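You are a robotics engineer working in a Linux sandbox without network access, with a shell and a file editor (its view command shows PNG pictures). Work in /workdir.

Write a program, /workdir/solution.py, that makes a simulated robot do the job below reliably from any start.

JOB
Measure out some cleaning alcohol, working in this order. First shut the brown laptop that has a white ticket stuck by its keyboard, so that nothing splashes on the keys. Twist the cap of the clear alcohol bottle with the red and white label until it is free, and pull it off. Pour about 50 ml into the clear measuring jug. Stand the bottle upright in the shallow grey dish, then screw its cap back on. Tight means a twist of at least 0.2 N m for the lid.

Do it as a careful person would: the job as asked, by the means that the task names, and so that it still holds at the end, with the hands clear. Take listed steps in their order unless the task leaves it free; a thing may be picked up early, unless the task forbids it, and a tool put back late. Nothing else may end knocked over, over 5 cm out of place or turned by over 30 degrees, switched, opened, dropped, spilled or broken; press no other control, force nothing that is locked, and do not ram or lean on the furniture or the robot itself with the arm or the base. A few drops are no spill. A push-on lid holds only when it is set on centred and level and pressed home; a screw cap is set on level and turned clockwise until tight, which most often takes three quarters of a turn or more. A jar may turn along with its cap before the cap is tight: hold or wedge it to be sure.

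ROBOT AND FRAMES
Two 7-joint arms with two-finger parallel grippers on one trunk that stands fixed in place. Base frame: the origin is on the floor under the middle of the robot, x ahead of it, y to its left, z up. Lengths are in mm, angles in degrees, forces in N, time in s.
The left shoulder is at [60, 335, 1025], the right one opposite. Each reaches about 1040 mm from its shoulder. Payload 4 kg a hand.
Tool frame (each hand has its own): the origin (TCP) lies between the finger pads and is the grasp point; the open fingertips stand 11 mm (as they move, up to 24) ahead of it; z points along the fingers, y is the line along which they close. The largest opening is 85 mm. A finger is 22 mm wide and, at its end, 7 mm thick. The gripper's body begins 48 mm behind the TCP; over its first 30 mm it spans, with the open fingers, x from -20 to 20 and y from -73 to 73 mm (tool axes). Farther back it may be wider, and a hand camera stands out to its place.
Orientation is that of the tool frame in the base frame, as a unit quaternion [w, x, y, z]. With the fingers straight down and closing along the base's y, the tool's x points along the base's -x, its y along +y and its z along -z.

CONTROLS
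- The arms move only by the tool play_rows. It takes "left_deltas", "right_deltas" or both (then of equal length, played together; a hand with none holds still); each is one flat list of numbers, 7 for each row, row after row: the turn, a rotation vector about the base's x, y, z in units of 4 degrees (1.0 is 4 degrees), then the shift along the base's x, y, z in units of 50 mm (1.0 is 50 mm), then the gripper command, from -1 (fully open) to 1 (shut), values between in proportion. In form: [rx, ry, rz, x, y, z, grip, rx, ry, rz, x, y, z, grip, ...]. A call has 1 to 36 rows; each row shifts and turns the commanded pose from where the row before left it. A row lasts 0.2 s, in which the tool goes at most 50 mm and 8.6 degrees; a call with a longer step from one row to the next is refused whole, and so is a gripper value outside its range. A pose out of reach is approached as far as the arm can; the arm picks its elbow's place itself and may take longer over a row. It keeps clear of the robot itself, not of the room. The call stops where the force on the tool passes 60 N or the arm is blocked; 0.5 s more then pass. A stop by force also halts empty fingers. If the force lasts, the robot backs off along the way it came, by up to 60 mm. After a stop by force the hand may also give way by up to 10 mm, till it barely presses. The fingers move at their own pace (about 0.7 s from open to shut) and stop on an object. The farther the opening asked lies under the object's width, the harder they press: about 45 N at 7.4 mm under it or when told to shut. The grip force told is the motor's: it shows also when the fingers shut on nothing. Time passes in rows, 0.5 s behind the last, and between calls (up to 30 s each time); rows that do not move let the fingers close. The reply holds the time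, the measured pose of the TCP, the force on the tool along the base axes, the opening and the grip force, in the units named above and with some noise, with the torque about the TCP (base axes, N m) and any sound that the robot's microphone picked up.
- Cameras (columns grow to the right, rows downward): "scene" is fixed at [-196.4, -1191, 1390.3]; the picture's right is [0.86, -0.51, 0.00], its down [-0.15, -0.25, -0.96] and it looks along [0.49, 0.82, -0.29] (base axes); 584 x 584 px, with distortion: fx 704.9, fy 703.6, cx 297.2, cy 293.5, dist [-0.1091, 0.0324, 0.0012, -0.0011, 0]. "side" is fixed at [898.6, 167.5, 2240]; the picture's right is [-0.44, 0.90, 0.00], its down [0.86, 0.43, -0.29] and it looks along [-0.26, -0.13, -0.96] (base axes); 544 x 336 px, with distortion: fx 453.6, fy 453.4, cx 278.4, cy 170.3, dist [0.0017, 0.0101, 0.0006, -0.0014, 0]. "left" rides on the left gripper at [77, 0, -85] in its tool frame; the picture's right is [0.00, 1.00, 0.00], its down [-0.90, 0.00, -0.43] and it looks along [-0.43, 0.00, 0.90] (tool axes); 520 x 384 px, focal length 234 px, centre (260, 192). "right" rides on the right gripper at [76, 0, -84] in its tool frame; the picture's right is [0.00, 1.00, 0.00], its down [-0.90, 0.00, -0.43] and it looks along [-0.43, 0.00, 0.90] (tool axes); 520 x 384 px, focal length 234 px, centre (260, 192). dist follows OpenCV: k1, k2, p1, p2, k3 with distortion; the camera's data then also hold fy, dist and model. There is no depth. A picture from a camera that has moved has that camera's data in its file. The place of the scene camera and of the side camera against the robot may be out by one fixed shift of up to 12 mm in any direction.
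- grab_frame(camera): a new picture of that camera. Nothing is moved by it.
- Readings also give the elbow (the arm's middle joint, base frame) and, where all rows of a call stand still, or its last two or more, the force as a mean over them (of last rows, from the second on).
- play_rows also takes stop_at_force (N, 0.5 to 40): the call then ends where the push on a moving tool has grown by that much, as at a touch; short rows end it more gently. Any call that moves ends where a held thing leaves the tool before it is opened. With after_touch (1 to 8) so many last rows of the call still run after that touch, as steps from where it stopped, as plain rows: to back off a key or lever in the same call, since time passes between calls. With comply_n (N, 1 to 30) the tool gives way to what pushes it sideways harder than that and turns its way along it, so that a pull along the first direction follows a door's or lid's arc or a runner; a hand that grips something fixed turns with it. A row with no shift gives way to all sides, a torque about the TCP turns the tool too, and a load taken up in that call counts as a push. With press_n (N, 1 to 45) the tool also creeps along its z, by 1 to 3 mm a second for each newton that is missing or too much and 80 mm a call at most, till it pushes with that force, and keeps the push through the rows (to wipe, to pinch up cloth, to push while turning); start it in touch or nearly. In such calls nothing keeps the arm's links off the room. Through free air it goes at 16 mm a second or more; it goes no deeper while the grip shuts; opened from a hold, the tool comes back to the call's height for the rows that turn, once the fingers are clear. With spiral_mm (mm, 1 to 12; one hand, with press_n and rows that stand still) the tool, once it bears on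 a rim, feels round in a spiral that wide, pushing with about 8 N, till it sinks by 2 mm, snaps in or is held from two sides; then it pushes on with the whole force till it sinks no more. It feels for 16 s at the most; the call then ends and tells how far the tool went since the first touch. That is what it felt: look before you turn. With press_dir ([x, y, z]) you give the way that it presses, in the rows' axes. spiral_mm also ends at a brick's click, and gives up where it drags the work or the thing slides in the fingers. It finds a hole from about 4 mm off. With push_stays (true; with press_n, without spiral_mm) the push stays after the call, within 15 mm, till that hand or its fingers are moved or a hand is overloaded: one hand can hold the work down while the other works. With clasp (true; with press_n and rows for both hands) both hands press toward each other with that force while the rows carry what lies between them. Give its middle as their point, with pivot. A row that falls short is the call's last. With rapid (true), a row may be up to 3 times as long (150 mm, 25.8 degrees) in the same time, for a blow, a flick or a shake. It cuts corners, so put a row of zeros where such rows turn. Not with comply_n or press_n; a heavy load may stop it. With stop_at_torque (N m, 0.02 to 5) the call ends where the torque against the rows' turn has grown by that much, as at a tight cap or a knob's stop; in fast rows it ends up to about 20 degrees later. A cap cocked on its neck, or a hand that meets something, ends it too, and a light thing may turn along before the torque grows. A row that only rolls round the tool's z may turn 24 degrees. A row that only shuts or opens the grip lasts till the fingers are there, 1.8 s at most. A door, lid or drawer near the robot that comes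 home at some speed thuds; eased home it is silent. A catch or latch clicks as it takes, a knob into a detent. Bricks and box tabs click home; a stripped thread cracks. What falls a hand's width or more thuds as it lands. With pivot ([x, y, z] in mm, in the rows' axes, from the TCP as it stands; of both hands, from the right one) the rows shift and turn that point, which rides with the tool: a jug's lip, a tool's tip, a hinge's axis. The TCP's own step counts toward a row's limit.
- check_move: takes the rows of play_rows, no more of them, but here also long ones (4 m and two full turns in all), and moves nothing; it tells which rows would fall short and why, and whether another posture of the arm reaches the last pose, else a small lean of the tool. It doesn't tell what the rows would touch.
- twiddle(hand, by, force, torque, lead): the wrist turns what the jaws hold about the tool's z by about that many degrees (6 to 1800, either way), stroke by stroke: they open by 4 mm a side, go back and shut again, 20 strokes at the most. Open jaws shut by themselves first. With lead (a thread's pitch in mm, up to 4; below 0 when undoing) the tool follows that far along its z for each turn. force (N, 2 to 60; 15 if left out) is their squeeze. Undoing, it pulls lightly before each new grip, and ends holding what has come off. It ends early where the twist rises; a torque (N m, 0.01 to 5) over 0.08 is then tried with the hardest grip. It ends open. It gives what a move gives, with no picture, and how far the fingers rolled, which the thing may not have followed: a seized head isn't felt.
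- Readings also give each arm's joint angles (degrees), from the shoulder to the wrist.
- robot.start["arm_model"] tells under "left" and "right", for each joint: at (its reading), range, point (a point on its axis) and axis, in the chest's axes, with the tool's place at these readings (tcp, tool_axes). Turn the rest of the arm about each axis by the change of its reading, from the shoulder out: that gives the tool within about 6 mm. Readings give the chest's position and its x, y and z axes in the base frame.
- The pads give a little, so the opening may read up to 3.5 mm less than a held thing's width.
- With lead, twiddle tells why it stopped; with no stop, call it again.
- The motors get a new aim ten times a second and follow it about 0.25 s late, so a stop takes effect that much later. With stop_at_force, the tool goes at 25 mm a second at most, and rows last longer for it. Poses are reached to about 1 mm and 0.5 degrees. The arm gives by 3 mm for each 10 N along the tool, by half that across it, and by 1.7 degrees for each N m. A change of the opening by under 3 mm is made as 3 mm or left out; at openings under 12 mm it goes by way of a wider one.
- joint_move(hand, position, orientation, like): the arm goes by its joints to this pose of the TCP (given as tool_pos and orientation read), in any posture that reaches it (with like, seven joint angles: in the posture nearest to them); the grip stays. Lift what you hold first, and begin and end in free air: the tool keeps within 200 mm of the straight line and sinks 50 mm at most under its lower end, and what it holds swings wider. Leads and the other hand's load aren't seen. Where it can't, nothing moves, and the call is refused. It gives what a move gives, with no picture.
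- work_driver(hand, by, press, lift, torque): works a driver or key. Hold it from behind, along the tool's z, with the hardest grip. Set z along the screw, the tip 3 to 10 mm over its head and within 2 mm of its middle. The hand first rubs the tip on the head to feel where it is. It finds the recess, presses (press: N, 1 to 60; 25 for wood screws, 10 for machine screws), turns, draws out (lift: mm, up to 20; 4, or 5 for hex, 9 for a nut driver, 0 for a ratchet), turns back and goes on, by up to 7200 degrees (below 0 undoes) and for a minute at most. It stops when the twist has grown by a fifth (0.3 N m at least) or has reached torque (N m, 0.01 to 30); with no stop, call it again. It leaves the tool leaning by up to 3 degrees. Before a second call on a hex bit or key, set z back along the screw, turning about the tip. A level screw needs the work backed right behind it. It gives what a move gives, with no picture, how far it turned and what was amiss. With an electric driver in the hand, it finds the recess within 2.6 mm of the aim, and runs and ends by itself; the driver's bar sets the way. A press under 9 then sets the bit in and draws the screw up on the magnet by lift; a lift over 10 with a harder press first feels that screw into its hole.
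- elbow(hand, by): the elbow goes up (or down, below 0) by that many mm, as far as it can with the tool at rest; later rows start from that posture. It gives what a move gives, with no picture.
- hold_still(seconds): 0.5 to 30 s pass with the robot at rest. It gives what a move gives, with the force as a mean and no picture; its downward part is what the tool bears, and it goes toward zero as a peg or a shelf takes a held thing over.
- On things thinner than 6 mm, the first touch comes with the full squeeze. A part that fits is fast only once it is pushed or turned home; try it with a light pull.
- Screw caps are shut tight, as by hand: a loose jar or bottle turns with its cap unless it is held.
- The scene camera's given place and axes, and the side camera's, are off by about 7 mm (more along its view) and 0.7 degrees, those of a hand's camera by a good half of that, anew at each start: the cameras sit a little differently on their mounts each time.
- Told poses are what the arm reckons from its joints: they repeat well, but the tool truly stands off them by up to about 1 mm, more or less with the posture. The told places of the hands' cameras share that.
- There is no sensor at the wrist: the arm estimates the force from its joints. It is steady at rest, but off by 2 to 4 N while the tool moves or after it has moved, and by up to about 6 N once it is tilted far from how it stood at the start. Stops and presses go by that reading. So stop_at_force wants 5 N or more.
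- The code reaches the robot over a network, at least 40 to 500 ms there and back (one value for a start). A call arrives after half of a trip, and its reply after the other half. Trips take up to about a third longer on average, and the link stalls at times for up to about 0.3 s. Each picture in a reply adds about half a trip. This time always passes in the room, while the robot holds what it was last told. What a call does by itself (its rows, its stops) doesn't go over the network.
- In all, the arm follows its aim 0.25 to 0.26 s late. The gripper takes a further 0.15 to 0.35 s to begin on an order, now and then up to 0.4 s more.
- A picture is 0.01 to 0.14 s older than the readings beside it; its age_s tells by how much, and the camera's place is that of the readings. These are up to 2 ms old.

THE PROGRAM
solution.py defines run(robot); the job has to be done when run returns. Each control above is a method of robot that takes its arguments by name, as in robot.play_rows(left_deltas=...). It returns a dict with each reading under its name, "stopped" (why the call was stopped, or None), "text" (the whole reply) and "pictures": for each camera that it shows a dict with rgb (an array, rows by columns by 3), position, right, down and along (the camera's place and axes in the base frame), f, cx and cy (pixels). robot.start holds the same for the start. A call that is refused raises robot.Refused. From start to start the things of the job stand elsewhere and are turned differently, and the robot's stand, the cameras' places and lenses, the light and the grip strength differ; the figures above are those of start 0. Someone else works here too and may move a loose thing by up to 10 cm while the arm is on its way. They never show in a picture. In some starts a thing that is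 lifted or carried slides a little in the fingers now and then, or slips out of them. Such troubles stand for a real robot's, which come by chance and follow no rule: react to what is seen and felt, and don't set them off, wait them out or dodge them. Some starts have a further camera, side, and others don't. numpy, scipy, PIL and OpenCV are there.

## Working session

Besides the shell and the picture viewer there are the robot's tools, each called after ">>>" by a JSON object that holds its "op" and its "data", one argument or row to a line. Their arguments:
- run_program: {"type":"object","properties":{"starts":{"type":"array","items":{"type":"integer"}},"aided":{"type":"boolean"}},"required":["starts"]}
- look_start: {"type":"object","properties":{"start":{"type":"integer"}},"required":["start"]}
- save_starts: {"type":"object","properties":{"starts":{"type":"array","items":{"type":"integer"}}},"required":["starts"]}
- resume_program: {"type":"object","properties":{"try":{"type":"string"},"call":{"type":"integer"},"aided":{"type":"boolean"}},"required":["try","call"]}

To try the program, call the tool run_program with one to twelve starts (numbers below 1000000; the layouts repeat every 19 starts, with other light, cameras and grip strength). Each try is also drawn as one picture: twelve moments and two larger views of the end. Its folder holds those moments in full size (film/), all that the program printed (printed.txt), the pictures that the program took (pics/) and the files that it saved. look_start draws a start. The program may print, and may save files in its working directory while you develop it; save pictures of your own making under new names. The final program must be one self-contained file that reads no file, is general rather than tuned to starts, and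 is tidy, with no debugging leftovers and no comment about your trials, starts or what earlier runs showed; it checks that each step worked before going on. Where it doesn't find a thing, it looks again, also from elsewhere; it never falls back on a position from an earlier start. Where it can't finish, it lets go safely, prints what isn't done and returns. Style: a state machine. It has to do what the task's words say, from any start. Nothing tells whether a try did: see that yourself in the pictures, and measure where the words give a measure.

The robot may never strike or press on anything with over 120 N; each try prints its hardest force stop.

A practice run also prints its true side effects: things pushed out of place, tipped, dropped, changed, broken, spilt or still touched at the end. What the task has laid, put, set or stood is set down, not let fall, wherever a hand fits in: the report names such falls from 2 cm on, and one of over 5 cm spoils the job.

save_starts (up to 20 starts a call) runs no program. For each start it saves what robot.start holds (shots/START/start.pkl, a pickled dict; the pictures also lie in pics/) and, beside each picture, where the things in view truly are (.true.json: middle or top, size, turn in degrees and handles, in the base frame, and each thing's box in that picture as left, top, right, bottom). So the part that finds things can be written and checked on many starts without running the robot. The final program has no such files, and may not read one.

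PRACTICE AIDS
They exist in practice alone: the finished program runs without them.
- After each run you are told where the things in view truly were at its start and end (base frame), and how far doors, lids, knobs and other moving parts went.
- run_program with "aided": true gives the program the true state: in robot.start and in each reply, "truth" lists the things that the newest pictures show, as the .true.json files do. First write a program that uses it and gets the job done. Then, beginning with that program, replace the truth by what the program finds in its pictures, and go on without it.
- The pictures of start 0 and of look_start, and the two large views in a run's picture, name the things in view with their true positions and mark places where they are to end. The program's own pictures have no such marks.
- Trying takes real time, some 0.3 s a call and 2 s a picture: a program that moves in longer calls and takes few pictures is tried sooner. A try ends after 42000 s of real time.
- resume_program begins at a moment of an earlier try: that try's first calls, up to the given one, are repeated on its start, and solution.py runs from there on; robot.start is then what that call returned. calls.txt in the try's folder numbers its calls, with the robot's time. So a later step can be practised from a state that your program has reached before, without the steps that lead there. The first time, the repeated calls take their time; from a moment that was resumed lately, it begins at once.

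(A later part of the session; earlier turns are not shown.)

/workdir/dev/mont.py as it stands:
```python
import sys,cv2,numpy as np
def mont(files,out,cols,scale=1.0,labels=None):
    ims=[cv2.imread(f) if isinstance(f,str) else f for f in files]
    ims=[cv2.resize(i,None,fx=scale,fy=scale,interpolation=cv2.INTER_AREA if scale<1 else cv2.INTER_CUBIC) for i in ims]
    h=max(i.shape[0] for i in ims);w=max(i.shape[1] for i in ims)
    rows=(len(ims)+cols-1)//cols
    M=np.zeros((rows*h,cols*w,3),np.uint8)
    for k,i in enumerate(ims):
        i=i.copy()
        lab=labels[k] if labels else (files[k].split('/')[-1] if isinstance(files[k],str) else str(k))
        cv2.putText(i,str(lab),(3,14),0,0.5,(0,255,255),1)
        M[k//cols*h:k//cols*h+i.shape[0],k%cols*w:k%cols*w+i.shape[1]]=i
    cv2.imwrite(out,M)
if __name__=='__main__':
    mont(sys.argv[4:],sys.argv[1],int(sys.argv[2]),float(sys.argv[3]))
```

```bash
cd /workdir; cat src/e_body.py; cat dev/log.py dev/strokes.py dev/mk2.sh
```

```text
# ---------------------------------------------------------------- the robot

LONGEST_LEVER = 800.0


class Trouble(Exception):
    """A step did not work."""


class Arm:
    """One arm's kinematics, from the robot's own model of it."""

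    def __init__(self, model, chest):
        self.at = np.array(model["at"])
        self.low, self.high = np.array(model["range"], float).T
        self.points, self.axes = np.array(model["point"]) + chest, unit(model["axis"])
        self.tcp, self.tool = np.array(model["tcp"]) + chest, np.array(model["tool_axes"]).T
        self.shoulder = np.append(self.points[0, :2], self.points[1, 2])
        self.upper = np.linalg.norm(self.points[3] - self.shoulder)
        self.fore = np.linalg.norm(self.points[5] - self.points[3])
        self.hand = np.linalg.norm(self.tcp - self.points[5])

    def forward(self, angles):
        r, t, points, axes = np.eye(3), np.zeros(3), [], []
        for point, axis, change in zip(self.points, self.axes, angles - self.at):
            points.append(r @ point + t)
            axes.append(r @ axis)
            q = turn(axes[-1], change)
            r, t = q @ r, q @ (t - points[-1]) + points[-1]
        return r @ self.tcp + t, r @ self.tool, np.array(points), np.array(axes)

    def solve(self, pose, angles):
        """Joint angles for the pose, with the rolling joints drawn to their middles, or None."""
        angles = np.array(angles, float)
        for step in range(50):
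            tcp, tool, points, axes = self.forward(angles)
            miss = np.append(pose[0] - tcp, 200 * np.radians(rotvec(pose[1] @ tool.T)))
            if step > 20 and np.linalg.norm(miss) < 1:
                return angles
            jacobian = np.hstack([np.cross(axes, tcp - points), 200 * axes]).T
            inverse = jacobian.T @ np.linalg.inv(jacobian @ jacobian.T + 100 * np.eye(6))
            pull = -angles * [0, 0, 0.3, 0, 0.03, 0, 0.03] * (step < 20)
            change = np.degrees(inverse @ miss) + pull - inverse @ jacobian @ pull
            angles = np.clip(angles + change * min(1, 20 / np.abs(change).max()), self.low + 3, self.high - 3)
        return None

    def postures(self, pose):
        """Elbow-up postures for the pose, first those that leave the wrist most room to turn both ways."""
        base = np.sign(self.axes[0, 2]) * azimuth_of(self.elbow_and_wrist(pose)[1] - self.shoulder)
        found = [self.solve(pose, [base, 25, 0, 95, roll, bend, 0]) for bend in (-45, 45) for roll in (-60, 60)]
        found = sorted((q for q in found if q is not None and abs(q[2]) < 45),
                       key=lambda q: np.sum(q[[2, 4, 6]] ** 2 * [3, 1, 1]))
        return [q for k, q in enumerate(found) if all(np.abs(q - better).max() > 30 for better in found[:k])]

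    def gets_down(self, pose, top):
        """Whether the arm comes down to the pose from a height, with no rolling joint near its end."""
        ends = [(q, self.solve(pose, q)) for q in self.postures(self.column(pose, top)[-1])]
        return any(low is not None and np.abs([high[::2], low[::2]]).max() < 150 for high, low in ends)

    def elbow_and_wrist(self, pose):
        wrist = pose[0] - self.hand * pose[1][:, 2]
        along, span = unit(wrist - self.shoulder), np.linalg.norm(wrist - self.shoulder)
        out = min((span ** 2 + self.upper ** 2 - self.fore ** 2) / (2 * span), self.upper)
        return self.shoulder + out * along + np.sqrt(self.upper ** 2 - out ** 2) * unit(UP - along[2] * along), wrist

    def spare_reach(self, pose):
        """About how many mm farther out than this pose the arm reaches and can still lift itself."""
        wrist = pose[0] - self.hand * pose[1][:, 2]
        lever = 0.6 * apart(wrist, self.shoulder) + 0.4 * apart(pose[0], self.shoulder)
        return min(self.upper + self.fore - 8 - np.linalg.norm(wrist - self.shoulder), LONGEST_LEVER - lever)

    def slack(self, pose):
        """About how many mm the pose lies within all the arm's limits; below 0 outside them."""
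        elbow, wrist = self.elbow_and_wrist(pose)
        bend = np.degrees(np.arccos(np.clip(unit(wrist - elbow) @ pose[1][:, 2], -1, 1)))
        return min(self.spare_reach(pose), np.linalg.norm(wrist - self.shoulder) - 265, 4 * (self.high[5] - 8 - bend))

    def column(self, pose, top):
        """Poses from this one up to a height: straight up, but inward where the arm would not reach."""
        poses, inward = [pose], heading(azimuth_of(self.shoulder - pose[0]))
        for place, _ in between(pose, moved(pose, (top - pose[0][2]) * UP), 25, 1) if top > pose[0][2] + 5 else []:
            lifted = moved(poses[-1], (place[2] - poses[-1][0][2]) * UP)
            lack = min(0.15 * (place[2] - pose[0][2]), 30) - self.spare_reach(lifted)
            poses.append(moved(lifted, np.clip(lack, 0, 20) * inward))
        return poses


def moved(pose, by):
    return pose[0] + by, pose[1]


def between(a, b, step, degrees):
    """Poses on the straight way from a to b, eased in and out."""
    spin = rotvec(b[1] @ a[1].T)
    rows = max(np.linalg.norm(b[0] - a[0]) / step, np.linalg.norm(spin) / degrees)
    n = int(np.ceil(rows)) + (2 if rows > 2 else 0) or 1
    speed = np.minimum(1, np.minimum(np.arange(1, n + 1), np.arange(n, 0, -1)) / 3) if rows > 2 else np.ones(n)
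    return [(a[0] + s * (b[0] - a[0]), from_rotvec(s * spin) @ a[1]) for s in np.cumsum(speed) / speed.sum()]


def route(*stations, step=35.0, degrees=6.0):
    """Poses on straight lines from the first station through the others."""
    return [pose for a, b in zip(stations, stations[1:]) for pose in between(a, b, step, degrees)]


class Body:
    """The robot's controls in terms of poses: (place, axes) of a tool in the base frame."""

    def __init__(self, robot):
        self.robot, self.reply = robot, robot.start
        chest = np.array(self.reply["chest position"])
        self.arms = {h: Arm(self.reply["arm_model"][h], chest) for h in HANDS}
        self.asked = {h: 85.0 for h in HANDS}
        self.mounts = {h: told_mount(self.reply["pictures"][h], self.pose(h)) for h in HANDS}
        self.settled = True

    def pose(self, hand):
        return pose_in(self.reply, hand)

    def opening(self, hand):
        return self.reply[hand + "_grip_width"]

    def wound(self, hand):
        """Whether one of the arm's rolling joints is near its end."""
        return np.max(np.abs(self.reply[hand + "_joint angles"][::2])) > self.arms[hand].high[::2].min() - 35

    def holds(self, hand):
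        """Whether something keeps the fingers wider than they were told to be."""
        return self.opening(hand) > self.asked[hand] + 3

    def rest(self, seconds=0.5):
        self.reply, self.settled = self.robot.hold_still(seconds=seconds), True

    def shot(self, hand):
        """A new picture with the tool's pose and opening."""
        if not self.settled:
            self.rest()
        return self.robot.grab_frame(camera=hand)["pictures"][hand], self.pose(hand), self.opening(hand)

    def look(self, hand):
        return View(*self.shot(hand), self.mounts[hand])

    def correct_mount(self, hand):
        """Finds where the camera truly sits, from the open fingers in the first picture."""
        start = self.robot.start
        view = View(start["pictures"][hand], pose_in(start, hand), self.opening(hand), self.mounts[hand])
        shift = mount_error([view])
        if shift is not None:
            self.mounts[hand] = self.mounts[hand][0] + shift, self.mounts[hand][1]

    def rows(self, hand, poses):
        rows, before = [], self.pose(hand)
        for pose in poses:
            rows.append([*(rotvec(pose[1] @ before[1].T) / 4), *((pose[0] - before[0]) / 50),
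                         1 - 2 * self.asked[hand] / 85])
            before = pose
        return [{hand + "_deltas": [float(v) for row in rows[i:i + 36] for v in row]}
                for i in range(0, len(rows), 36)]

    def follow(self, hand, poses, **options):
        """Plays one row for each pose; tells why it stopped early, or None."""
        for call in self.rows(hand, poses):
            self.reply, self.settled = self.robot.play_rows(**call, **options), False
            if self.reply["stopped"]:
                break
        return self.reply["stopped"]

    def can_follow(self, hand, poses):
        poses = poses[::-1][::int(np.ceil(len(poses) / 36))][::-1]
        return "would fall short" not in self.robot.check_move(**self.rows(hand, poses)[0])["text"]

    def arrived(self, hand, pose):
        here = self.pose(hand)
        return np.linalg.norm(here[0] - pose[0]) < 5 and np.linalg.norm(rotvec(here[1] @ pose[1].T)) < 3

    def move(self, hand, *stations, step=35.0, degrees=6.0):
        """Goes through the poses on straight lines."""
        poses = route(self.pose(hand), *stations, step=step, degrees=degrees)
        stopped = self.follow(hand, poses)
        if not stopped and not self.arrived(hand, poses[-1]):
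            stopped = self.follow(hand, between(self.pose(hand), poses[-1], step / 2, degrees / 2))
        if stopped or not self.arrived(hand, poses[-1]):
            raise Trouble(f"the {hand} hand did not get to its place: {stopped or 'out of reach'}")

    def shift(self, hand, by, step=35.0):
        place, axes = self.pose(hand)
        self.move(hand, (place + by, axes), step=step)

    def touch(self, hand, by, force, step=2.5):
        """Shifts slowly till something resists with that force; tells whether something did."""
        place, axes = self.pose(hand)
        shares = np.linspace(0, 1, int(np.linalg.norm(by) / step) + 2)[1:]
        return bool(self.follow(hand, [(place + s * by, axes) for s in shares], stop_at_force=force))

    def by_joints(self, hand, pose, like, may_halve=True):
        """Goes to a pose in a posture; by way of the posture half way there if it is refused in one go."""
        x, y, z, w = Rotation.from_matrix(pose[1]).as_quat().tolist()
        try:
            self.reply = self.robot.joint_move(hand=hand, position=pose[0].tolist(),
                                               orientation=[w, x, y, z], like=like.tolist())
        except self.robot.Refused:
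            middle = (like + self.reply[hand + "_joint angles"]) / 2
            halfway = self.arms[hand].forward(middle)[:2]
            if not may_halve or halfway[0][2] < min(pose[0][2], self.pose(hand)[0][2]) - 50:
                raise
            self.by_joints(hand, halfway, middle, False)
            self.by_joints(hand, pose, like, False)
        self.settled = False
        if self.reply["stopped"]:
            raise Trouble(f"the {hand} arm was stopped: {self.reply['stopped']}")

    def swing(self, hand, pose, *onward):
        """Goes to a pose in free air by the joints, into a posture from which the arm can go on to the other poses."""
        postures = self.arms[hand].postures(pose)
        if len(postures) > 1:
            postures.append(postures[0])  # if none will do, it ends in the best
        for like in postures:
            with contextlib.suppress(self.robot.Refused):
                self.by_joints(hand, pose, like)
                if not onward or self.can_follow(hand, route(pose, *onward)):
                    break
        if not self.arrived(hand, pose):
            self.move(hand, pose)

    def grip(self, hand, opening):
        self.asked[hand] = opening
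        self.follow(hand, [self.pose(hand)])

def _fmt(o):
    if isinstance(o,Round): return 'R%s lean %.1f'%(o.foot,o.lean())
    if isinstance(o,Placed): return 'P%s %.0f'%(o.origin[:2],o.yaw)
    if isinstance(o,tuple): return _fmt(o[0])+(' m%.2f'%o[1] if isinstance(o[1],float) else '')
    if isinstance(o,(float,np.floating)): return '%.1f'%o
    return str(o)
REC=[None]; DEPTH=[0]
def _logged(name):
    f=globals()[name]
    def g(*a,**k):
        DEPTH[0]+=1
        try: o=f(*a,**k)
        finally: DEPTH[0]-=1
        if DEPTH[0]: return o
        r=REC[0]; ex=''
        T=r.truth
        try:
            b=o[0] if isinstance(o,tuple) else o
            if isinstance(b,Round):
                if 'cap' in name: ex='err %s tilt %s'%(b.at(8)-T['lid']['centre'],T['lid'].get('tilt'))+' intool %s'%b.in_tool(pose_in(r.last,'right')).foot
                else: ex='err %s'%(b.at(84)-T['alcohol bottle']['centre'])
            if isinstance(o,Placed) and a[0]=='jug': ex='err %s'%(o.origin[:2]-np.array(T['measuring jug']['centre'][:2])+14.5*heading(T['measuring jug']['yaw'])[:2])
            if isinstance(o,Placed) and a[0]=='dish': ex='err %s'%(o.origin[:2]-T['parts dish']['centre'][:2])
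        except Exception: pass
        if name=='fit_held' and o: ex+=' intool %s'%o.in_tool(a[0].tool).foot
        print('  #%d'%r.n,name,a[0] if isinstance(a[0],str) else '',_fmt(o),ex); return o
    globals()[name]=g
for _n in 'find_bottle fit_standing fit_with_mount fit_held cap_height liquid_level fit_cap find_cap fit_neck find_shape lid_angle still_there'.split(): _logged(_n)
_Job=Job; _run=run
class Job(_Job):
    def __getattribute__(s,name):
        f=object.__getattribute__(s,name)
        if sys._getframe(1).f_code.co_name=='run' and callable(f):
            r=REC[0]; r.tag=name; print('>',name,'t',r.last['clock'],'real %d'%(time.time()-r.t0),'q',*[np.round(r.last[h+'_joint angles']).astype(int).tolist() for h in HANDS],'low elbows',r.low); r.low=[9999,9999]; JOB[0]=s
        return f
JOB=[None]
def run(robot):
    r=REC[0]=Rec(robot)
    try: _run(r)
    except Exception: print(traceback.format_exc()[-1200:]); builtins.print('CRASH')
    print('> end t',r.last['clock'],'real %d'%(time.time()-r.t0))
def _measure(self):
    t,before=self.tilted,self.level; o=_Job.measure(self)
    print('POUR full %.1f from %.1f tilt %s to %s'%(self.full,before,t,self.level),'held',self.held.foot,self.held.axis.round(3).tolist()); return o
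Job.measure=_measure
def _stroke(self,*a,**k):
    o=_Job.stroke(self,*a,**k)
    if self.body.asked['right']<30:
        L=REC[0].last; print('   stroke to az %.0f'%azimuth_of(self.body.pose("right")[1][:, 2]),'Tz',L['right_ft_torque'][2],L['left_ft_torque'][2],'F',L['right_force'],'w',L['right_grip_width'],'elbows',int(L['left_elbow'][2]),int(L['right_elbow'][2]),'q',np.round(L['right_joint angles']).astype(int).tolist())
    return o
Job.stroke=_stroke
#!/bin/bash
cd /workdir; cat src/*.py dev/rec.py "$@" > solution.py
```

```bash
cd /workdir; cat src/d_bottle.py
```

```text
# ---------------------------------------------------------------- bottle and cap

# Heights over the bottle's foot.
BOTTLE = dict(radius=32.4, inner=31.0, band=34.3, white=60.2, label=101.6, ring=150.0, ring_top=151.7, mouth=168.0)
CAP = dict(radius=15.0, seat=155.0, height=16.0, middle=8.0)
RING_RADIUS, GRIP_HEIGHT = 14.85, 80.0
LOWEST_LEVEL = BOTTLE["band"] + 3.5  # the liquid does not show below this


class Round:
    """A round thing: the middle of its underside, and its axis."""

    def __init__(self, foot, axis=UP):
        self.foot, self.axis = np.asarray(foot, float), unit(axis)

    def at(self, height):
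        return self.foot + height * self.axis

    def lean(self):
        return float(np.degrees(np.arccos(np.clip(self.axis[2], -1, 1))))

    def lowest(self):
        """The height of a cap's lowest point."""
        return self.corners(CAP["radius"], 0, CAP["height"])[:, 2].min()

    def in_tool(self, tool):
        return Round((self.foot - tool[0]) @ tool[1], self.axis @ tool[1])

    def carried_by(self, tool):
        return Round(tool[0] + tool[1] @ self.foot, tool[1] @ self.axis)

    def flipped(self):
        return Round(self.at(CAP["height"]), -self.axis)

    def changed(self, shift, spin=(0, 0, 0)):
        """Shifted, and turned about the height at which it is gripped."""
        axis = from_rotvec(np.array(spin, float)) @ self.axis
        return Round(self.at(GRIP_HEIGHT) + shift - GRIP_HEIGHT * axis, axis)

    def facing(self, view, radius):
        """The way to the camera and across it, and half the angle of the wall that the camera sees."""
        out = view.eye - self.foot
        out = out - (out @ self.axis) * self.axis + [1e-6, 0, 0]
        half = np.degrees(np.arccos(min(radius / np.linalg.norm(out), 1)))
        return unit(out), np.cross(self.axis, unit(out)), half

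    def hoop(self, view, height, radius, first, last, n):
        """Part of a circle round the axis; the angles count from the side that faces the camera."""
        near, across, _ = self.facing(view, radius)
        a = np.radians(first + (np.arange(n) + 0.5) / n * (last - first))[:, None]
        return self.at(height) + radius * (np.cos(a) * near + np.sin(a) * across), np.cos(a) * across - np.sin(a) * near

    def flanks(self, view, low, high, radius, n):
        near, across, half = self.facing(view, radius)
        left, right = (radius * (np.cos(a) * near + np.sin(a) * across) for a in np.radians([-half, half]))
        return joined([line(self.at(low) + right, self.at(high) + right, n),
                       line(self.at(high) + left, self.at(low) + left, n)])

    def corners(self, radius, low, high):
        across = unit(np.cross(self.axis, [0.6, 0.8, 0.01]))
        return np.array([self.at(h) + radius * turn(self.axis, a) @ across
                         for a in range(0, 360, 30) for h in (low, high)])


def cap_edges(cap, view):
    """The red outline of the cap, all but its lower edge."""
    half = cap.facing(view, CAP["radius"])[2]
    edges = [Edge(view, cap.hoop(view, CAP["height"], CAP["radius"], half, 360 - half, 20), "red", "fall")]
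    return edges + [Edge(view, cap.flanks(view, 1, CAP["height"] - 1, CAP["radius"], 4), "red", "fall")]


def ring_edges(bottle, view):
    """The outline of the red ring under the cap, on the bare neck."""
    half = bottle.facing(view, CAP["radius"])[2]
    return [Edge(view, bottle.hoop(view, BOTTLE["ring"], RING_RADIUS, -half - 4, half + 4, 20), "red", "fall"),
            Edge(view, bottle.hoop(view, BOTTLE["ring_top"], RING_RADIUS, half + 8, 352 - half, 20), "red", "fall")]


def label_edges(bottle, view):
    r = BOTTLE["radius"]
    half = 0.85 * bottle.facing(view, r)[2]
    return [Edge(view, bottle.hoop(view, BOTTLE["band"], r, -half, half, 12), "red", "fall"),
            Edge(view, bottle.hoop(view, BOTTLE["white"], r, -half, half, 12), "red", "rise"),
            Edge(view, bottle.flanks(view, BOTTLE["band"] + 2, BOTTLE["white"] - 2, r, 4), "red", "fall"),
            Edge(view, bottle.hoop(view, BOTTLE["label"], r, -half, half, 12), "light", "step"),
            Edge(view, bottle.hoop(view, BOTTLE["label"], r, 85, 275, 24), "light", "step")]


def bottle_edges(bottle, view, capped):
    neck = ring_edges(bottle, view)
    if capped:
        neck = neck[:1] + cap_edges(Round(bottle.at(CAP["seat"]), bottle.axis), view)
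    return neck + label_edges(bottle, view)


def red_spots(view):
    """The middles of the picture's red patches."""
    count, _, stats, middles = cv2.connectedComponentsWithStats(((view.redness > 0.2) * view.free).astype(np.uint8))
    return [middles[k] for k in range(1, count) if stats[k, cv2.CC_STAT_AREA] >= 12]


def matched(edges, shares, least=60):
    """The share of the edges' visible length in the picture that was found."""
    lengths = np.array([np.linalg.norm(np.diff(e.view.project(e.points), axis=0), axis=1).clip(0, 2).mean()
                        * e.visible().sum() for e in edges])
    return float(shares @ lengths / max(lengths.sum(), least))


def find_bottle(views, desks, capped):
    """Finds the bottle standing at one of these heights, or gives None."""
    top = CAP["seat"] + CAP["height"] / 2 if capped else BOTTLE["ring"]
    band, guesses = (BOTTLE["band"] + BOTTLE["white"]) / 2, []
    for view in views:
        for spot in red_spots(view):
            ray = view.ray(spot)
            for height, behind in ((top, 0), (band, 0.8 * BOTTLE["radius"])):
                guesses += [view.on_level(spot, z + height) - height * UP + behind * unit(ray * [1, 1, 0])
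                            for z in desks if ray[2] < -0.15 and z + height < view.eye[2] - 30]

    def model(foot):
        return [e for view in views for e in bottle_edges(Round(foot), view, capped)]

    def colour(foot):
        total = 0
        for view in views:
            bottle = Round(foot)
            red = np.vstack([bottle.hoop(view, top, 12, 0, 360, 6)[0], bottle.hoop(view, 50, 30, -50, 50, 6)[0]])
            plain = np.vstack([bottle.hoop(view, top, 30, 60, 300, 6)[0], bottle.hoop(view, 88, 30, -50, 50, 6)[0]])
            for points, sign in ((red, 1), (plain, -1)):
                total += sign * np.sum((view.sample(view.redness, view.project(points)) > 0.2) * view.sees(points))
        return total

    best, best_match = None, 0.55
    for guess in sorted(guesses, key=colour, reverse=True)[:3]:
        pixels = max(view.f / np.linalg.norm(guess - view.eye) for view in views)
        foot, shares = fit_edges(model, guess, (10, 10, 10 if len(desks) > 1 else 1),
                                 np.geomspace(max(8, 16 * pixels), 2.5, 5))
        if matched(model(foot), shares) > best_match:
            best, best_match = Round(foot), matched(model(foot), shares)
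    return best


def fit_standing(views, guess, capped, rise):
    """The upright bottle near a guess, whose height may be off by rise, or None."""
    def model(p):
        return [e for view in views for e in bottle_edges(guess.changed(p), view, capped)]

    pixels = views[-1].f / np.linalg.norm(guess.at(GRIP_HEIGHT) - views[-1].eye)
    shift, shares = fit_edges(model, np.zeros(3), (4, 4, rise), np.geomspace(max(5 * pixels, 5), 2.5, 5))
    return guess.changed(shift) if matched(model(shift), shares) > 0.5 else None


def fit_with_mount(views, guess, capped, mount):
    """The upright bottle and the camera's true mount, from pictures taken on the way to the bottle."""
    def mounted(p):
        place, axes = turned_mount(mount, p[3:6])
        return place + p[6:], axes

    def model(p):
        return [e for view in views for e in bottle_edges(guess.changed(p[:3]), view.mount_at(mounted(p)), capped)]

    p, shares = fit_edges(model, np.zeros(9), (3, 3, 3, 0.4, 0.4, 0.4, 0.3, 0.3, 0.3), (7, 4, 2.5, 2))
    return (guess.changed(p[:3]), mounted(p)) if matched(model(p), shares) > 0.5 else (None, mount)


def fit_mount(view, bottle, mount):
    """The camera's true mount, from the ring of an open bottle whose place is known."""
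    def model(p):
        return ring_edges(bottle.changed(p[3:]), view.mount_at(turned_mount(mount, p[:3])))

    p, shares = fit_edges(model, np.zeros(6), (0.4, 0.4, 0.4, 1.2, 1.2, 1.2), (5, 3, 2))
    return turned_mount(mount, p[:3]) if matched(model(p), shares) > 0.7 else mount


def fit_held(view, guess, capped):
    """The bottle in the camera's own hand, where it may have slid and turned between the pads, or None."""
    tcp, across = view.tool[0], view.tool[1][:, 1]

    def edges(bottle):
        ring, label = ring_edges(bottle, view), label_edges(bottle, view)
        return ring[:1 if capped else 2] + [label[1], *label[3:]]

    def fitted(start):
        p, shares = fit_edges(lambda p: edges(start.changed(p[:3], p[3] * across)), np.zeros(4), (2, 2, 2, 1.5),
                              (7, 5, 3, 2.5))
        bottle = start.changed(p[:3], p[3] * across)
        return bottle, matched(edges(bottle), shares) * (shares[0] > 0.6)

    def ring_colour(bottle):
        ring = bottle.hoop(view, BOTTLE["ring"] + 1, RING_RADIUS - 0.5, 0, 360, 36)[0]
        return np.mean(view.sample(view.redness, view.project(ring)).clip(0, 0.3))

    fits = [fitted(guess)]
    if fits[0][1] < 0.8:
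        axes = [turn(across, lean) @ guess.axis for lean in np.arange(-18, 18.1, 1.5)]
        for out in (-6, -2, 2, 6):
            fits.append(fitted(max((Round(tcp + out * np.cross(across, axis) - grip * axis, axis)
                                    for axis in axes for grip in np.arange(70, 135, 1.5)), key=ring_colour)))
    bottle, match = max(fits, key=lambda fit: fit[1])
    return bottle if match > 0.5 else None


def cap_height(view, bottle):
    """The height of the cap's lower edge over the bottle's foot, or None if no cap is on the neck."""
    def step(height):
        uv, normal = view.normals(*bottle.hoop(view, height, CAP["radius"], -45, 45, 24))
        red = [view.sample(view.redness, view.project(bottle.hoop(view, height + up, CAP["radius"], -45, 45, 24)[0]))
               for up in (1.5, 4, 6.5)]
        return np.mean(view.response("red", "fall", uv, normal).clip(0) * (np.min(red, 0) > 0.2))

    height = max(np.arange(BOTTLE["ring_top"] + 1.5, BOTTLE["mouth"] + 1, 0.1), key=step)
    return float(height) if step(height) > 0.03 else None


def liquid_level(view, bottle):
    """The height at which the liquid covers the far inside of the label, or None if that cannot be seen."""
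    heights = np.arange(BOTTLE["label"] - 4, BOTTLE["band"] - 6, -0.25)
    hoops = np.array([Round(bottle.at(h)).hoop(view, 0, BOTTLE["inner"], 152, 208, 29)[0] for h in heights])
    rgb = view.sample(view.rgb, view.project(hoops))
    green = np.median(rgb / np.median(rgb[:30], (0, 1)) @ [-0.5, 1, -0.5], 1)
    green = np.where(heights > BOTTLE["white"] + 8, green.clip(0), green)
    steps = np.convolve(green, np.r_[np.ones(12), 0, -np.ones(12)] / 12, "valid")
    level = np.average(heights[12:-12], weights=(steps - 0.8 * steps.max()).clip(1e-9))
    return float(level) if steps.max() > 0.015 and level > LOWEST_LEVEL else None


def fit_cap(views, guess, forward, spread, reach=8):
    """The cap near a guess and how well it matches. It may be off forward, across and along its axis,
    and tipped forward, by about the four numbers of spread."""
    across = unit(np.cross(guess.axis, forward))
    axes = np.array([np.cross(across, guess.axis), across, guess.axis])

    def posed(p):
        axis = turn(across, p[3]) @ guess.axis
        return Round(guess.at(CAP["middle"]) + p[:3] @ axes - CAP["middle"] * axis, axis)

    def outline(cap, view):
        if (view.eye - guess.at(CAP["middle"])) @ guess.axis < -CAP["height"]:
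            cap = cap.flipped()
        half = cap.facing(view, CAP["radius"])[2]
        lower = Edge(view, cap.hoop(view, 0, CAP["radius"], -half, half, 16), "red", "fall")
        return (cap_edges(cap, view) + [lower])[:1 if guess.facing(view, CAP["radius"])[2] < 45 else 3]

    def model(p):
        return [e for view in views for e in outline(posed(p), view)]

    p, shares = fit_edges(model, np.zeros(4), spread, np.geomspace(reach, 2.5, 4))
    return posed(p), matched(model(p), shares, 30)


def settled(cap, desk):
    """The cap as it comes to lie on the desk when it is let go."""
    if abs(cap.axis[2]) > 0.7:
        axis, up = np.sign(cap.axis[2]) * UP, CAP["middle"]
    else:
        axis, up = unit(cap.axis * [1, 1, 0]), CAP["radius"]
    return Round(np.append(cap.at(CAP["middle"])[:2], desk + up) - CAP["middle"] * axis, axis)


def cap_overlap(view, cap):
    """The share of the cap's outline, and of the red round it, that both have in common."""
    hull = cv2.convexHull(np.round(view.project(cap.corners(CAP["radius"], 0, CAP["height"])) * 16).astype(np.int32))
    inside = cv2.fillConvexPoly(np.zeros(view.free.shape, np.uint8), hull, 1, shift=4)
    red = (view.redness > 0.2) * cv2.dilate(inside, np.ones((15, 15), np.uint8))
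    return np.sum((inside & red) * view.free) / max(np.sum((inside | red) * view.free), 0.5 * inside.sum(), 1)


def right_way_round(view, cap):
    """The cap, flipped if the end that the camera sees does not agree with it: the open end is dark inside."""
    towards = unit(view.eye - cap.at(CAP["middle"])) @ cap.axis
    inner, rim = (np.median([view.sample(view.rgb[..., 0], view.project(
        cap.hoop(view, CAP["height"] * (towards > 0), r, 0, 360, 24)[0])) for r in radii]) for radii in ((3, 6, 9), (12, 13)))
    return cap.flipped() if abs(towards) > 0.4 and (inner < 0.9 * rim) == (towards > 0) else cap


def find_cap(view, desk, laptop, last):
    """Finds the cap lying any way up on the desk or on the shut laptop, or gives None.
    Where its ends cannot be told apart, they are taken to lie as they did last."""
    guesses = []
    for spot in red_spots(view):
        x, y, _ = laptop.own(view.on_level(spot, desk + LAPTOP["shut"] + CAP["middle"]))
        z = desk + LAPTOP["shut"] * (-LAPTOP["depth"] < x < 0 and abs(y) < LAPTOP["half"])
        for axis, up in [(UP, CAP["middle"])] + [(heading(a), CAP["radius"]) for a in range(0, 180, 20)]:
            guesses += [Round(view.on_level(spot, z + up) - CAP["middle"] * axis, axis)] * int(view.ray(spot)[2] < -0.3)
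    best, best_overlap = None, 0.8
    for guess in sorted(guesses, key=lambda cap: -cap_overlap(view, cap))[:6]:
        if guess.axis[2]:
            cap, match = fit_cap([view], guess, heading(0), (5, 5, 0.5, 0.01), 6)
        else:
            cap, match = fit_cap([view], guess, np.cross(guess.axis, UP), (5, 0.5, 5, 15), 6)
        if match > 0.6 and cap_overlap(view, cap) > best_overlap:
            best, best_overlap = cap, cap_overlap(view, cap)
    return best and right_way_round(view, best if best.axis @ last.axis >= 0 else best.flipped())


def fit_neck(view, guess):
    """The open bottle seen from above near a guess, by the ring on its neck, or None."""
    def model(p):
        return ring_edges(guess.changed(p), view)

    p, shares = fit_edges(model, np.zeros(3), (4, 4, 0.5), (8, 4, 2.5))
    return guess.changed(p) if matched(model(p), shares) > 0.5 else None


def hide_bottle(view, bottle):
    view.hide(bottle.corners(BOTTLE["radius"] + 4, 0, BOTTLE["label"]))
    view.hide(bottle.corners(CAP["radius"] + 4, BOTTLE["label"], CAP["seat"] + CAP["height"]))
```

```bash
cd /workdir; cat dev/t.py dev/rec.py; ls runs/025_start197 | head -80 | tr '\n' ' '; grep -n "liquid_level\|fit_held" runs/025_start197/log.txt | head -30; grep -n "fit_held\|^>" runs/025_start204/log.txt | cut -c1-150 | head -60
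```

```text
import os; os.environ["OMP_NUM_THREADS"]="1"; os.environ["OPENBLAS_NUM_THREADS"]="1"
import sys,glob,json,pickle,os,time
sys.path.insert(0,'/workdir/dev')
for _f in sorted(glob.glob('/workdir/src/*.py')): exec(compile(open(_f).read(),_f,'exec'))
from mont import mont
np.set_printoptions(precision=2,suppress=True,linewidth=170)
def load(f): return pickle.load(open(f,'rb'))
def truth(s):
    th={}
    for f in glob.glob(f'/workdir/shots/{s}/pics/*.true.json'):
        for t in json.load(open(f))['things']: th[t['name']]=t
    return th
_M={}
def mount_of(s,h):
    if (s,h) not in _M:
        st=load(f'/workdir/shots/{s}/start.pkl'); m=told_mount(st['pictures'][h],pose_in(st,h))
        e=mount_error([View(st['pictures'][h],pose_in(st,h),85,m)]); _M[s,h]=(m[0]+e,m[1])
    return _M[s,h]
def sview(s,h):
    st=load(f'/workdir/shots/{s}/start.pkl'); return View(st['pictures'][h],pose_in(st,h),st[h+'_grip_width'],mount_of(s,h))
def pview(f,h,s):
    d=load(f); return View(d['pic'],pose_in(d['last'],h),d['last'][h+'_grip_width'],mount_of(s,h))
def show(v,edges=(),k=2,gamma=1,pts=None,mask=False):
    im=(255*(np.clip(v.rgb,0,255)/255)**gamma).astype(np.uint8)[...,::-1]
    if mask: im=im.copy(); im[v.free<.5]//=2; im[...,0][v.free<.5]+=90
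    im=cv2.resize(im,None,fx=k,fy=k,interpolation=cv2.INTER_CUBIC)
    P=[e.points for e in edges if e.view is v]+([pts] if pts is not None else [])
    for p in P:
        for u,w in v.project(p).reshape(-1,2):
            if abs(u)<3000 and abs(w)<3000: cv2.circle(im,(int((u+.5)*k),int((w+.5)*k)),1,(0,255,0),-1)
    return im
def sproj(p,X):
    c=(np.asarray(X,float)-p['position'])@np.array([p['right'],p['down'],p['along']]).T
    K=np.array([[p['f'],0,p['cx']],[0,p['fy'],p['cy']],[0,0,1]])
    return cv2.projectPoints(c.reshape(-1,1,3),np.zeros(3),np.zeros(3),K,np.array(p['dist'],float))[0].reshape(-1,2)
def rundir(s): return sorted(glob.glob(f'/workdir/runs/*_start{s}'))[-1]
def rmounts(d):
    f=d+'/mounts.pk'
    if os.path.exists(f): return load(f)
    st=load(d+'/start.pkl'); M={}
    for h in HANDS:
        m=told_mount(st['pictures'][h],pose_in(st,h)); e=mount_error([View(st['pictures'][h],pose_in(st,h),85,m)]); M[h]=(m[0]+e,m[1])
    try: pickle.dump(M,open(f,'wb'))
    except OSError: pass
    return M
def rviews(d,pat='*',start=False,M=None):
    M=M or rmounts(d); V=[]; T={}
    if start:
        st=load(d+'/start.pkl')
        V=[View(st['pictures'][h],pose_in(st,h),85,M[h]) for h in HANDS]
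    for f in sorted(glob.glob(d+f'/[0-9]{pat}.pkl')):
        h=f[:-4].split('_')[-1]
        if h not in HANDS: continue
        x=load(f); v=View(x['pic'],pose_in(x['last'],h),x['last'][h+'_grip_width'],M[h]); v.truth=x['truth']; v.name=os.path.basename(f)[:-4]; v.last=x['last']; V.append(v)
    return V
def tr(T,name):
    if name=='jug':
        t=T['measuring jug']; return np.array(t['centre'])[:2]-14.5*heading(t['yaw'])[:2],t['yaw']
    if name=='dish': return np.array(T['parts dish']['centre'][:2]),90
    return np.array(T['ticketed laptop lid']['pivot'][:2]),1.15
def pmap(f,items):
    from multiprocessing import Pool
    cv2.setNumThreads(0)
    with Pool(2) as p: return p.map(f,list(items))

import pickle, time, sys
np.set_printoptions(precision=1, suppress=True, linewidth=170)
import builtins, traceback
def print(*a,**k):
    with open('log.txt','a') as f: builtins.print(*a,**k,file=f)
class Rec:
    """records every picture with readings and truth"""
    def __init__(s, robot):
        s.r=robot; s.start=robot.start; s.Refused=robot.Refused; s.last=robot.start; s.truth={}; s.n=0; s.low=[9999,9999]; s.tag='x'; s.t0=time.time()
        s.note(robot.start)
        if 'pictures' in s.start: pickle.dump({k:v for k,v in s.start.items()},open('start.pkl','wb'))
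    def note(s,o):
        if 'left_tool_pos' in o: s.last=o; s.low=[min(a,int(o[h+'_elbow'][2])) for a,h in zip(s.low,HANDS)]
        for t in o.get('truth') or []: s.truth[t['name']]=t
    def __getattr__(s,name):
        def f(**kw):
            try: o=getattr(s.r,name)(**kw)
            except s.Refused as e: print('REFUSED',name,e); raise
            s.note(o)
            extra=[l for l in o['text'].split('\n') if not l.startswith(('left','right','chest','clock','taken','every row','stops so far','head pan'))]
            if [l for l in extra if 'lasted' not in l] or 'would fall short' in o['text']: print('   [%s] %s'%(name,(' | '.join(extra) or o['text']).replace('; the commanded pose now lies on the row\'s line, as far along as the tool got','').replace('the force on the tool changed by as much as was asked','force')[:260]))
            if name=='grab_frame':
                s.n+=1; c=kw['camera']
                pickle.dump(dict(pic=o['pictures'][c],truth=dict(s.truth),last={k:v for k,v in s.last.items() if k not in('pictures','truth')}),open('%03d_%s_%s.pkl'%(s.n,s.tag,c),'wb'))
            return o
        return f
    def show(s,h,tag=''):
        o=s.last; print(tag,'t',o['clock'],'real %d'%(time.time()-s.t0),h,o[h+'_tool_pos'],'F',o[h+'_force'],'T',o[h+'_ft_torque'],'w',o[h+'_grip_width'],o[h+'_gripper_force'],'q',np.round(o[h+'_joint angles']).astype(int).tolist(),'elb',int(o[h+'_elbow'][2]))
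001_survey_left.pkl 002_survey_right.pkl 003_survey_right.pkl 004_shut_lid_right.pkl 005_shut_lid_left.pkl 006_jugpic_right.pkl 007_go_to_bottle_left.pkl 008_take_bottle_left.pkl 009_take_bottle_left.pkl 010_take_bottle_left.pkl 011_take_bottle_left.pkl 012_uncap_left.pkl 013_uncap_right.pkl 014_uncap_left.pkl 015_uncap_left.pkl 016_uncap_left.pkl 017_uncap_left.pkl 018_uncap_right.pkl 019_put_cap_down_right.pkl 020_go_to_jug_right.pkl 021_go_to_jug_left.pkl 022_go_to_jug_left.pkl 023_pour_left.pkl 024_pour_right.pkl 025_measure_left.pkl 026_pour_left.pkl 027_pour_right.pkl 028_measure_left.pkl 029_pour_left.pkl 030_pour_right.pkl 031_measure_left.pkl 032_pour_left.pkl 033_pour_right.pkl 034_measure_left.pkl 035_pour_left.pkl 036_pour_right.pkl 037_measure_left.pkl 038_pour_left.pkl 039_pour_right.pkl 040_measure_left.pkl 041_pour_left.pkl 042_pour_right.pkl 043_measure_left.pkl 044_pour_left.pkl 045_pour_right.pkl 046_measure_left.pkl 047_pour_left.pkl 048_pour_right.pkl 049_measure_left.pkl 050_pour_left.pkl 051_pour_right.pkl 052_measure_left.pkl 053_pour_left.pkl 054_pour_right.pkl 055_measure_left.pkl 056_pour_left.pkl 057_pour_right.pkl 058_measure_left.pkl 059_pour_left.pkl 060_pour_right.pkl 061_measure_left.pkl 062_pour_left.pkl 063_pour_right.pkl 064_measure_left.pkl 065_pour_left.pkl 066_pour_right.pkl 067_measure_left.pkl calls.txt film film.png log.txt pics printed.txt solution.py start.pkl 18:  #11 fit_held  R[697.6 -57.  760.6] lean 0.5 err [0.7 0.2 0.6] intool [-78.2   0.9  16.2]
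20:  #11 liquid_level  75.6 
22:  #12 fit_held  R[697.6 -57.  760.6] lean 0.5 err [0.7 0.2 0.6] intool [-78.2   1.   16.2]
26:  #14 fit_held  R[696.9 -57.6 760.4] lean 0.4 err [0.3 1.  0.4] intool [-78.3   0.8  16.7]
29:  #15 fit_held  R[698.  -58.1 760.5] lean 0.2 err [1.  0.6 0.5] intool [-78.1   0.7  17.1]
32:  #16 fit_held  R[697.8 -57.4 760.4] lean 0.4 err [0.9 0.  0.4] intool [-78.2   0.8  17. ]
35:  #17 fit_held  R[697.7 -57.7 760.4] lean 0.3 err [0.8 0.9 0.4] intool [-78.2   0.9  16.9]
43:  #21 fit_held  R[697.8 -58.  949.6] lean 0.1 err [ 0.  -1.  -0.4] intool [-78.8   0.9  17.7]
44:  #22 fit_held  R[621.5 -69.8 915.8] lean 0.3 err [ 1.1 -0.8 -1.2] intool [-78.6   0.8  18.1]
46:  #23 fit_held  R[664.6 -24.  944.3] lean 49.9 err [ 0.8  0.9 -0.6] intool [-78.5   0.7  17. ]
49:  #25 fit_held  R[615.9 -77.2 915.4] lean 7.0 err [ 1.1 -0.9 -1.2] intool [-78.6   0.8  17.9]
50:  #25 liquid_level  75.3 
53:  #26 fit_held  R[664.7 -24.6 944.4] lean 50.1 err [ 1.5  0.5 -0.7] intool [-78.5   0.8  17.1]
56:  #28 fit_held  R[613.2 -79.9 916.5] lean 9.9 err [ 1.4 -0.8 -0.7] intool [-78.6   0.8  17.9]
57:  #28 liquid_level  72.3 
60:  #29 fit_held  R[663.6 -23.9 944.5] lean 49.8 err [ 0.9  1.  -0.3] intool [-78.5   0.7  16.8]
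63:  #31 fit_held  R[607.7 -86.1 918.2] lean 16.3 err [ 1.1 -0.2 -1.2] intool [-78.6   0.8  17.8]
64:  #31 liquid_level  72.4 
67:  #32 fit_held  R[665.3 -25.1 943.8] lean 49.7 err [ 1.3  0.4 -0.8] intool [-78.5   0.8  16.8]
70:  #34 fit_held  R[604.4 -87.5 919.4] lean 18.3 err [ 1.3 -1.  -0.9] intool [-78.7   0.8  17.8]
71:  #34 liquid_level  71.5 
74:  #35 fit_held  R[664.4 -25.4 943.7] lean 49.6 err [ 0.4  1.2 -0.8] intool [-78.5   0.7  16.7]
77:  #37 fit_held  R[600.9 -91.8 921.9] lean 22.7 err [ 0.9 -1.  -0.6] intool [-78.6   0.8  17.9]
78:  #37 liquid_level  71.4 
81:  #38 fit_held  R[664.1 -24.9 943.3] lean 49.5 err [ 1.2  0.6 -1.1] intool [-78.4   0.8  16.7]
84:  #40 fit_held  R[595.9 -95.8 924.9] lean 27.8 err [ 0.5 -0.1 -0.8] intool [-78.5   1.   16.9]
85:  #40 liquid_level  71.7 
88:  #41 fit_held  R[666.  -24.9 944.1] lean 50.2 err [ 0.8  1.1 -1.1] intool [-78.5   0.7  16.6]
91:  #43 fit_held  R[592.6 -99.8 928.3] lean 31.9 err [-0.2 -0.1 -0.4] intool [-78.5   1.   17. ]
92:  #43 liquid_level  71.9 
1:> survey t 0.0 real 0 q [1, 5, 41, 80, -3, 97, -141] [-46, 18, -83, 82, 18, 95, 145] low elbows [1443, 1427]
7:> shut_lid t 31.7 real 88 q [22, -32, -10, 130, 34, 38, -52] [-45, -20, 6, 125, -48, 61, 85] low elbows [1380, 1420]
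11:> go_to_bottle t 86.2 real 238 q [21, -32, -10, 130, 34, 38, -51] [49, 27, -2, 125, -126, -84, 23] low elbows [1379, 1232]
13:> take_bottle t 106.9 real 293 q [4, 32, -2, 139, 77, -75, -9] [-44, -20, 6, 125, -48, 61, 84] low elbows [1379, 1420]
18:  #11 fit_held  R[ 406.8 -119.6  759. ] lean 0.8 err [-0.  -0.7 -1. ] intool [-79.8   0.   17.8]
21:> uncap t 121.6 real 335 q [19, 64, -10, 125, 53, -76, 12] [-44, -20, 6, 125, -48, 61, 84] low elbows [1198, 1420]
22:  #12 fit_held  R[ 406.8 -119.6  759. ] lean 0.7 err [-0.  -0.7 -1. ] intool [-79.8   0.   17.8]
26:  #14 fit_held  R[ 406.3 -119.9  759.2] lean 0.5 err [-0.3 -0.5 -0.8] intool [-79.6   0.2  18.4]
29:  #15 fit_held  R[ 404.9 -120.3  759.3] lean 0.6 err [-0.6  0.  -0.7] intool [-79.6   0.2  18.4]
32:  #16 fit_held  R[ 404.8 -120.5  759.2] lean 0.7 err [ 0.2 -0.4 -0.8] intool [-79.6   0.3  18.5]
35:  #17 fit_held  R[ 405.3 -120.7  759.3] lean 0.5 err [-0.3 -0.2 -0.7] intool [-79.6   0.3  18.3]
38:> put_cap_down t 193.7 real 648 q [20, 64, -10, 125, 53, -76, 12] [-47, 15, -58, 121, 141, -41, -84] low elbows [1210, 1400]
43:> go_to_jug t 214.8 real 732 q [19, 64, -10, 125, 53, -76, 12] [-6, 23, 6, 100, 137, -74, -57] low elbows [1211, 1312]
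45:  #21 fit_held  R[ 405.9 -120.6  950.3] lean 0.2 err [-0.8 -0.4 -0.7] intool [-79.5   0.4  18.2]
46:  #22 fit_held  R[ 515.6 -414.2  915.1] lean 0.1 err [ 0.6 -0.4 -0.9] intool [-79.8   0.3  17.9]
47:> pour t 243.4 real 840 q [50, 55, -9, 79, 17, -32, -5] [-89, -6, 6, 124, -37, 80, 122] low elbows [1211, 1426]
48:  #23 fit_held  R[ 572.1 -390.   944.4] lean 50.1 err [ 1.3 -0.4 -0.8] intool [-79.6   0.1  18. ]
50:> measure t 260.6 real 1688 q [49, 55, -10, 78, 17, -31, -5] [-89, -6, 6, 124, -37, 80, 122] low elbows [1193, 1442]
51:  #25 fit_held  R[ 515.  -414.8  915.4] lean 0.4 err [ 0.3 -0.2 -0.6] intool [-79.7   0.4  17.9]
54:> go_to_dish t 262.7 real 1712 q [49, 55, -10, 78, 17, -31, -5] [-89, -6, 6, 124, -37, 80, 122] low elbows [1269, 1442]
55:  #26 fit_held  None 
57:> recover t 272.1 real 1755 q [8, 57, -15, 102, 62, -57, -13] [-89, -6, 6, 124, -37, 80, 122] low elbows [1257, 1442]
58:> go_to_dish t 280.3 real 1787 q [8, 57, -15, 102, 62, -57, -13] [-45, -20, 5, 125, -48, 61, 85] low elbows [1258, 1420]
59:  #27 fit_held  R[593.  -63.1 826. ] lean 18.6 err [ -2.5   6.9 -10.4] intool [-95.    0.3 -15. ]
61:> stand_bottle t 292.0 real 1843 q [7, 56, -16, 103, 61, -56, -13] [-22, 0, 0, 118, -46, 46, 83] low elbows [1259, 1420]
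62:  #29 fit_held  None 
64:> recover t 295.9 real 1862 q [17, 75, -22, 78, 54, -64, -8] [-22, 0, 0, 118, -46, 46, 83] low elbows [1134, 1446]
65:> go_to_dish t 303.1 real 1891 q [17, 75, -22, 78, 54, -64, -8] [-45, -20, 5, 125, -48, 60, 85] low elbows [1134, 1419]
66:  #30 fit_held  None 
68:> recover t 310.7 real 1925 q [5, 68, -19, 99, 60, -74, -3] [-45, -20, 5, 125, -48, 60, 85] low elbows [1180, 1421]
69:> go_to_dish t 314.4 real 1938 q [5, 68, -19, 99, 60, -74, -3] [-45, -20, 5, 125, -48, 60, 85] low elbows [1181, 1421]
70:  #31 fit_held  None 
72:> recover t 320.2 real 1965 q [5, 68, -20, 99, 60, -74, -1] [-45, -20, 5, 125, -48, 60, 85] low elbows [1181, 1421]
73:> go_to_dish t 323.9 real 1979 q [5, 68, -20, 99, 60, -74, -1] [-45, -20, 5, 125, -48, 60, 85] low elbows [1181, 1421]
74:  #32 fit_held  None 
76:> recover t 329.7 real 2005 q [5, 68, -20, 99, 60, -74, -2] [-45, -20, 5, 125, -48, 60, 85] low elbows [1181, 1421]
77:> go_to_dish t 333.4 real 2019 q [5, 68, -20, 99, 60, -74, -2] [-45, -20, 5, 125, -48, 60, 85] low elbows [1181, 1421]
78:  #33 fit_held  None 
80:> recover t 339.2 real 2046 q [5, 68, -19, 99, 59, -75, -2] [-45, -20, 5, 125, -48, 60, 85] low elbows [1179, 1421]
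81:> go_to_dish t 342.8 real 2059 q [5, 68, -19, 99, 59, -75, -2] [-45, -20, 5, 125, -48, 60, 85] low elbows [1181, 1421]
82:  #34 fit_held  None 
84:> recover t 348.9 real 2086 q [5, 69, -20, 99, 60, -75, -2] [-45, -20, 5, 125, -48, 60, 85] low elbows [1179, 1421]
85:> go_to_dish t 352.6 real 2099 q [5, 69, -20, 99, 60, -75, -2] [-45, -20, 5, 125, -48, 60, 85] low elbows [1181, 1421]
86:  #35 fit_held  None 
88:> recover t 358.3 real 2125 q [6, 68, -19, 99, 60, -75, -2] [-45, -20, 5, 125, -48, 60, 85] low elbows [1181, 1421]
89:> go_to_dish t 362.0 real 2137 q [6, 68, -19, 99, 60, -75, -2] [-45, -20, 5, 125, -48, 60, 85] low elbows [1181, 1421]
90:  #36 fit_held  None 
92:> recover t 367.8 real 2160 q [5, 68, -20, 99, 60, -74, -3] [-45, -20, 5, 125, -48, 60, 85] low elbows [1182, 1421]
93:> go_to_dish t 371.4 real 2174 q [5, 68, -20, 99, 60, -74, -3] [-45, -20, 5, 125, -48, 60, 85] low elbows [1182, 1421]
94:  #37 fit_held  None 
96:> recover t 377.3 real 2198 q [5, 68, -19, 99, 60, -75, -2] [-45, -20, 5, 125, -48, 60, 85] low elbows [1182, 1421]
97:> go_to_dish t 380.9 real 2210 q [5, 68, -19, 99, 60, -75, -2] [-45, -20, 5, 125, -48, 60, 85] low elbows [1182, 1421]
98:  #38 fit_held  None 
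100:> recover t 386.7 real 2235 q [5, 69, -20, 98, 60, -74, -2] [-45, -20, 5, 125, -48, 60, 85] low elbows [1180, 1421]
101:> go_to_dish t 390.4 real 2247 q [5, 69, -20, 98, 60, -74, -2] [-45, -20, 5, 125, -48, 60, 85] low elbows [1180, 1421]
102:  #39 fit_held  None 
104:> recover t 396.2 real 2272 q [5, 68, -19, 99, 60, -74, -3] [-45, -20, 5, 125, -48, 60, 85] low elbows [1181, 1421]
105:> go_to_dish t 399.9 real 2284 q [5, 68, -19, 99, 60, -74, -3] [-45, -20, 5, 125, -48, 60, 85] low elbows [1182, 1421]
106:  #40 fit_held  None 
108:> recover t 405.6 real 2308 q [5, 69, -20, 99, 60, -74, -2] [-45, -20, 5, 125, -48, 60, 85] low elbows [1180, 1421]
```

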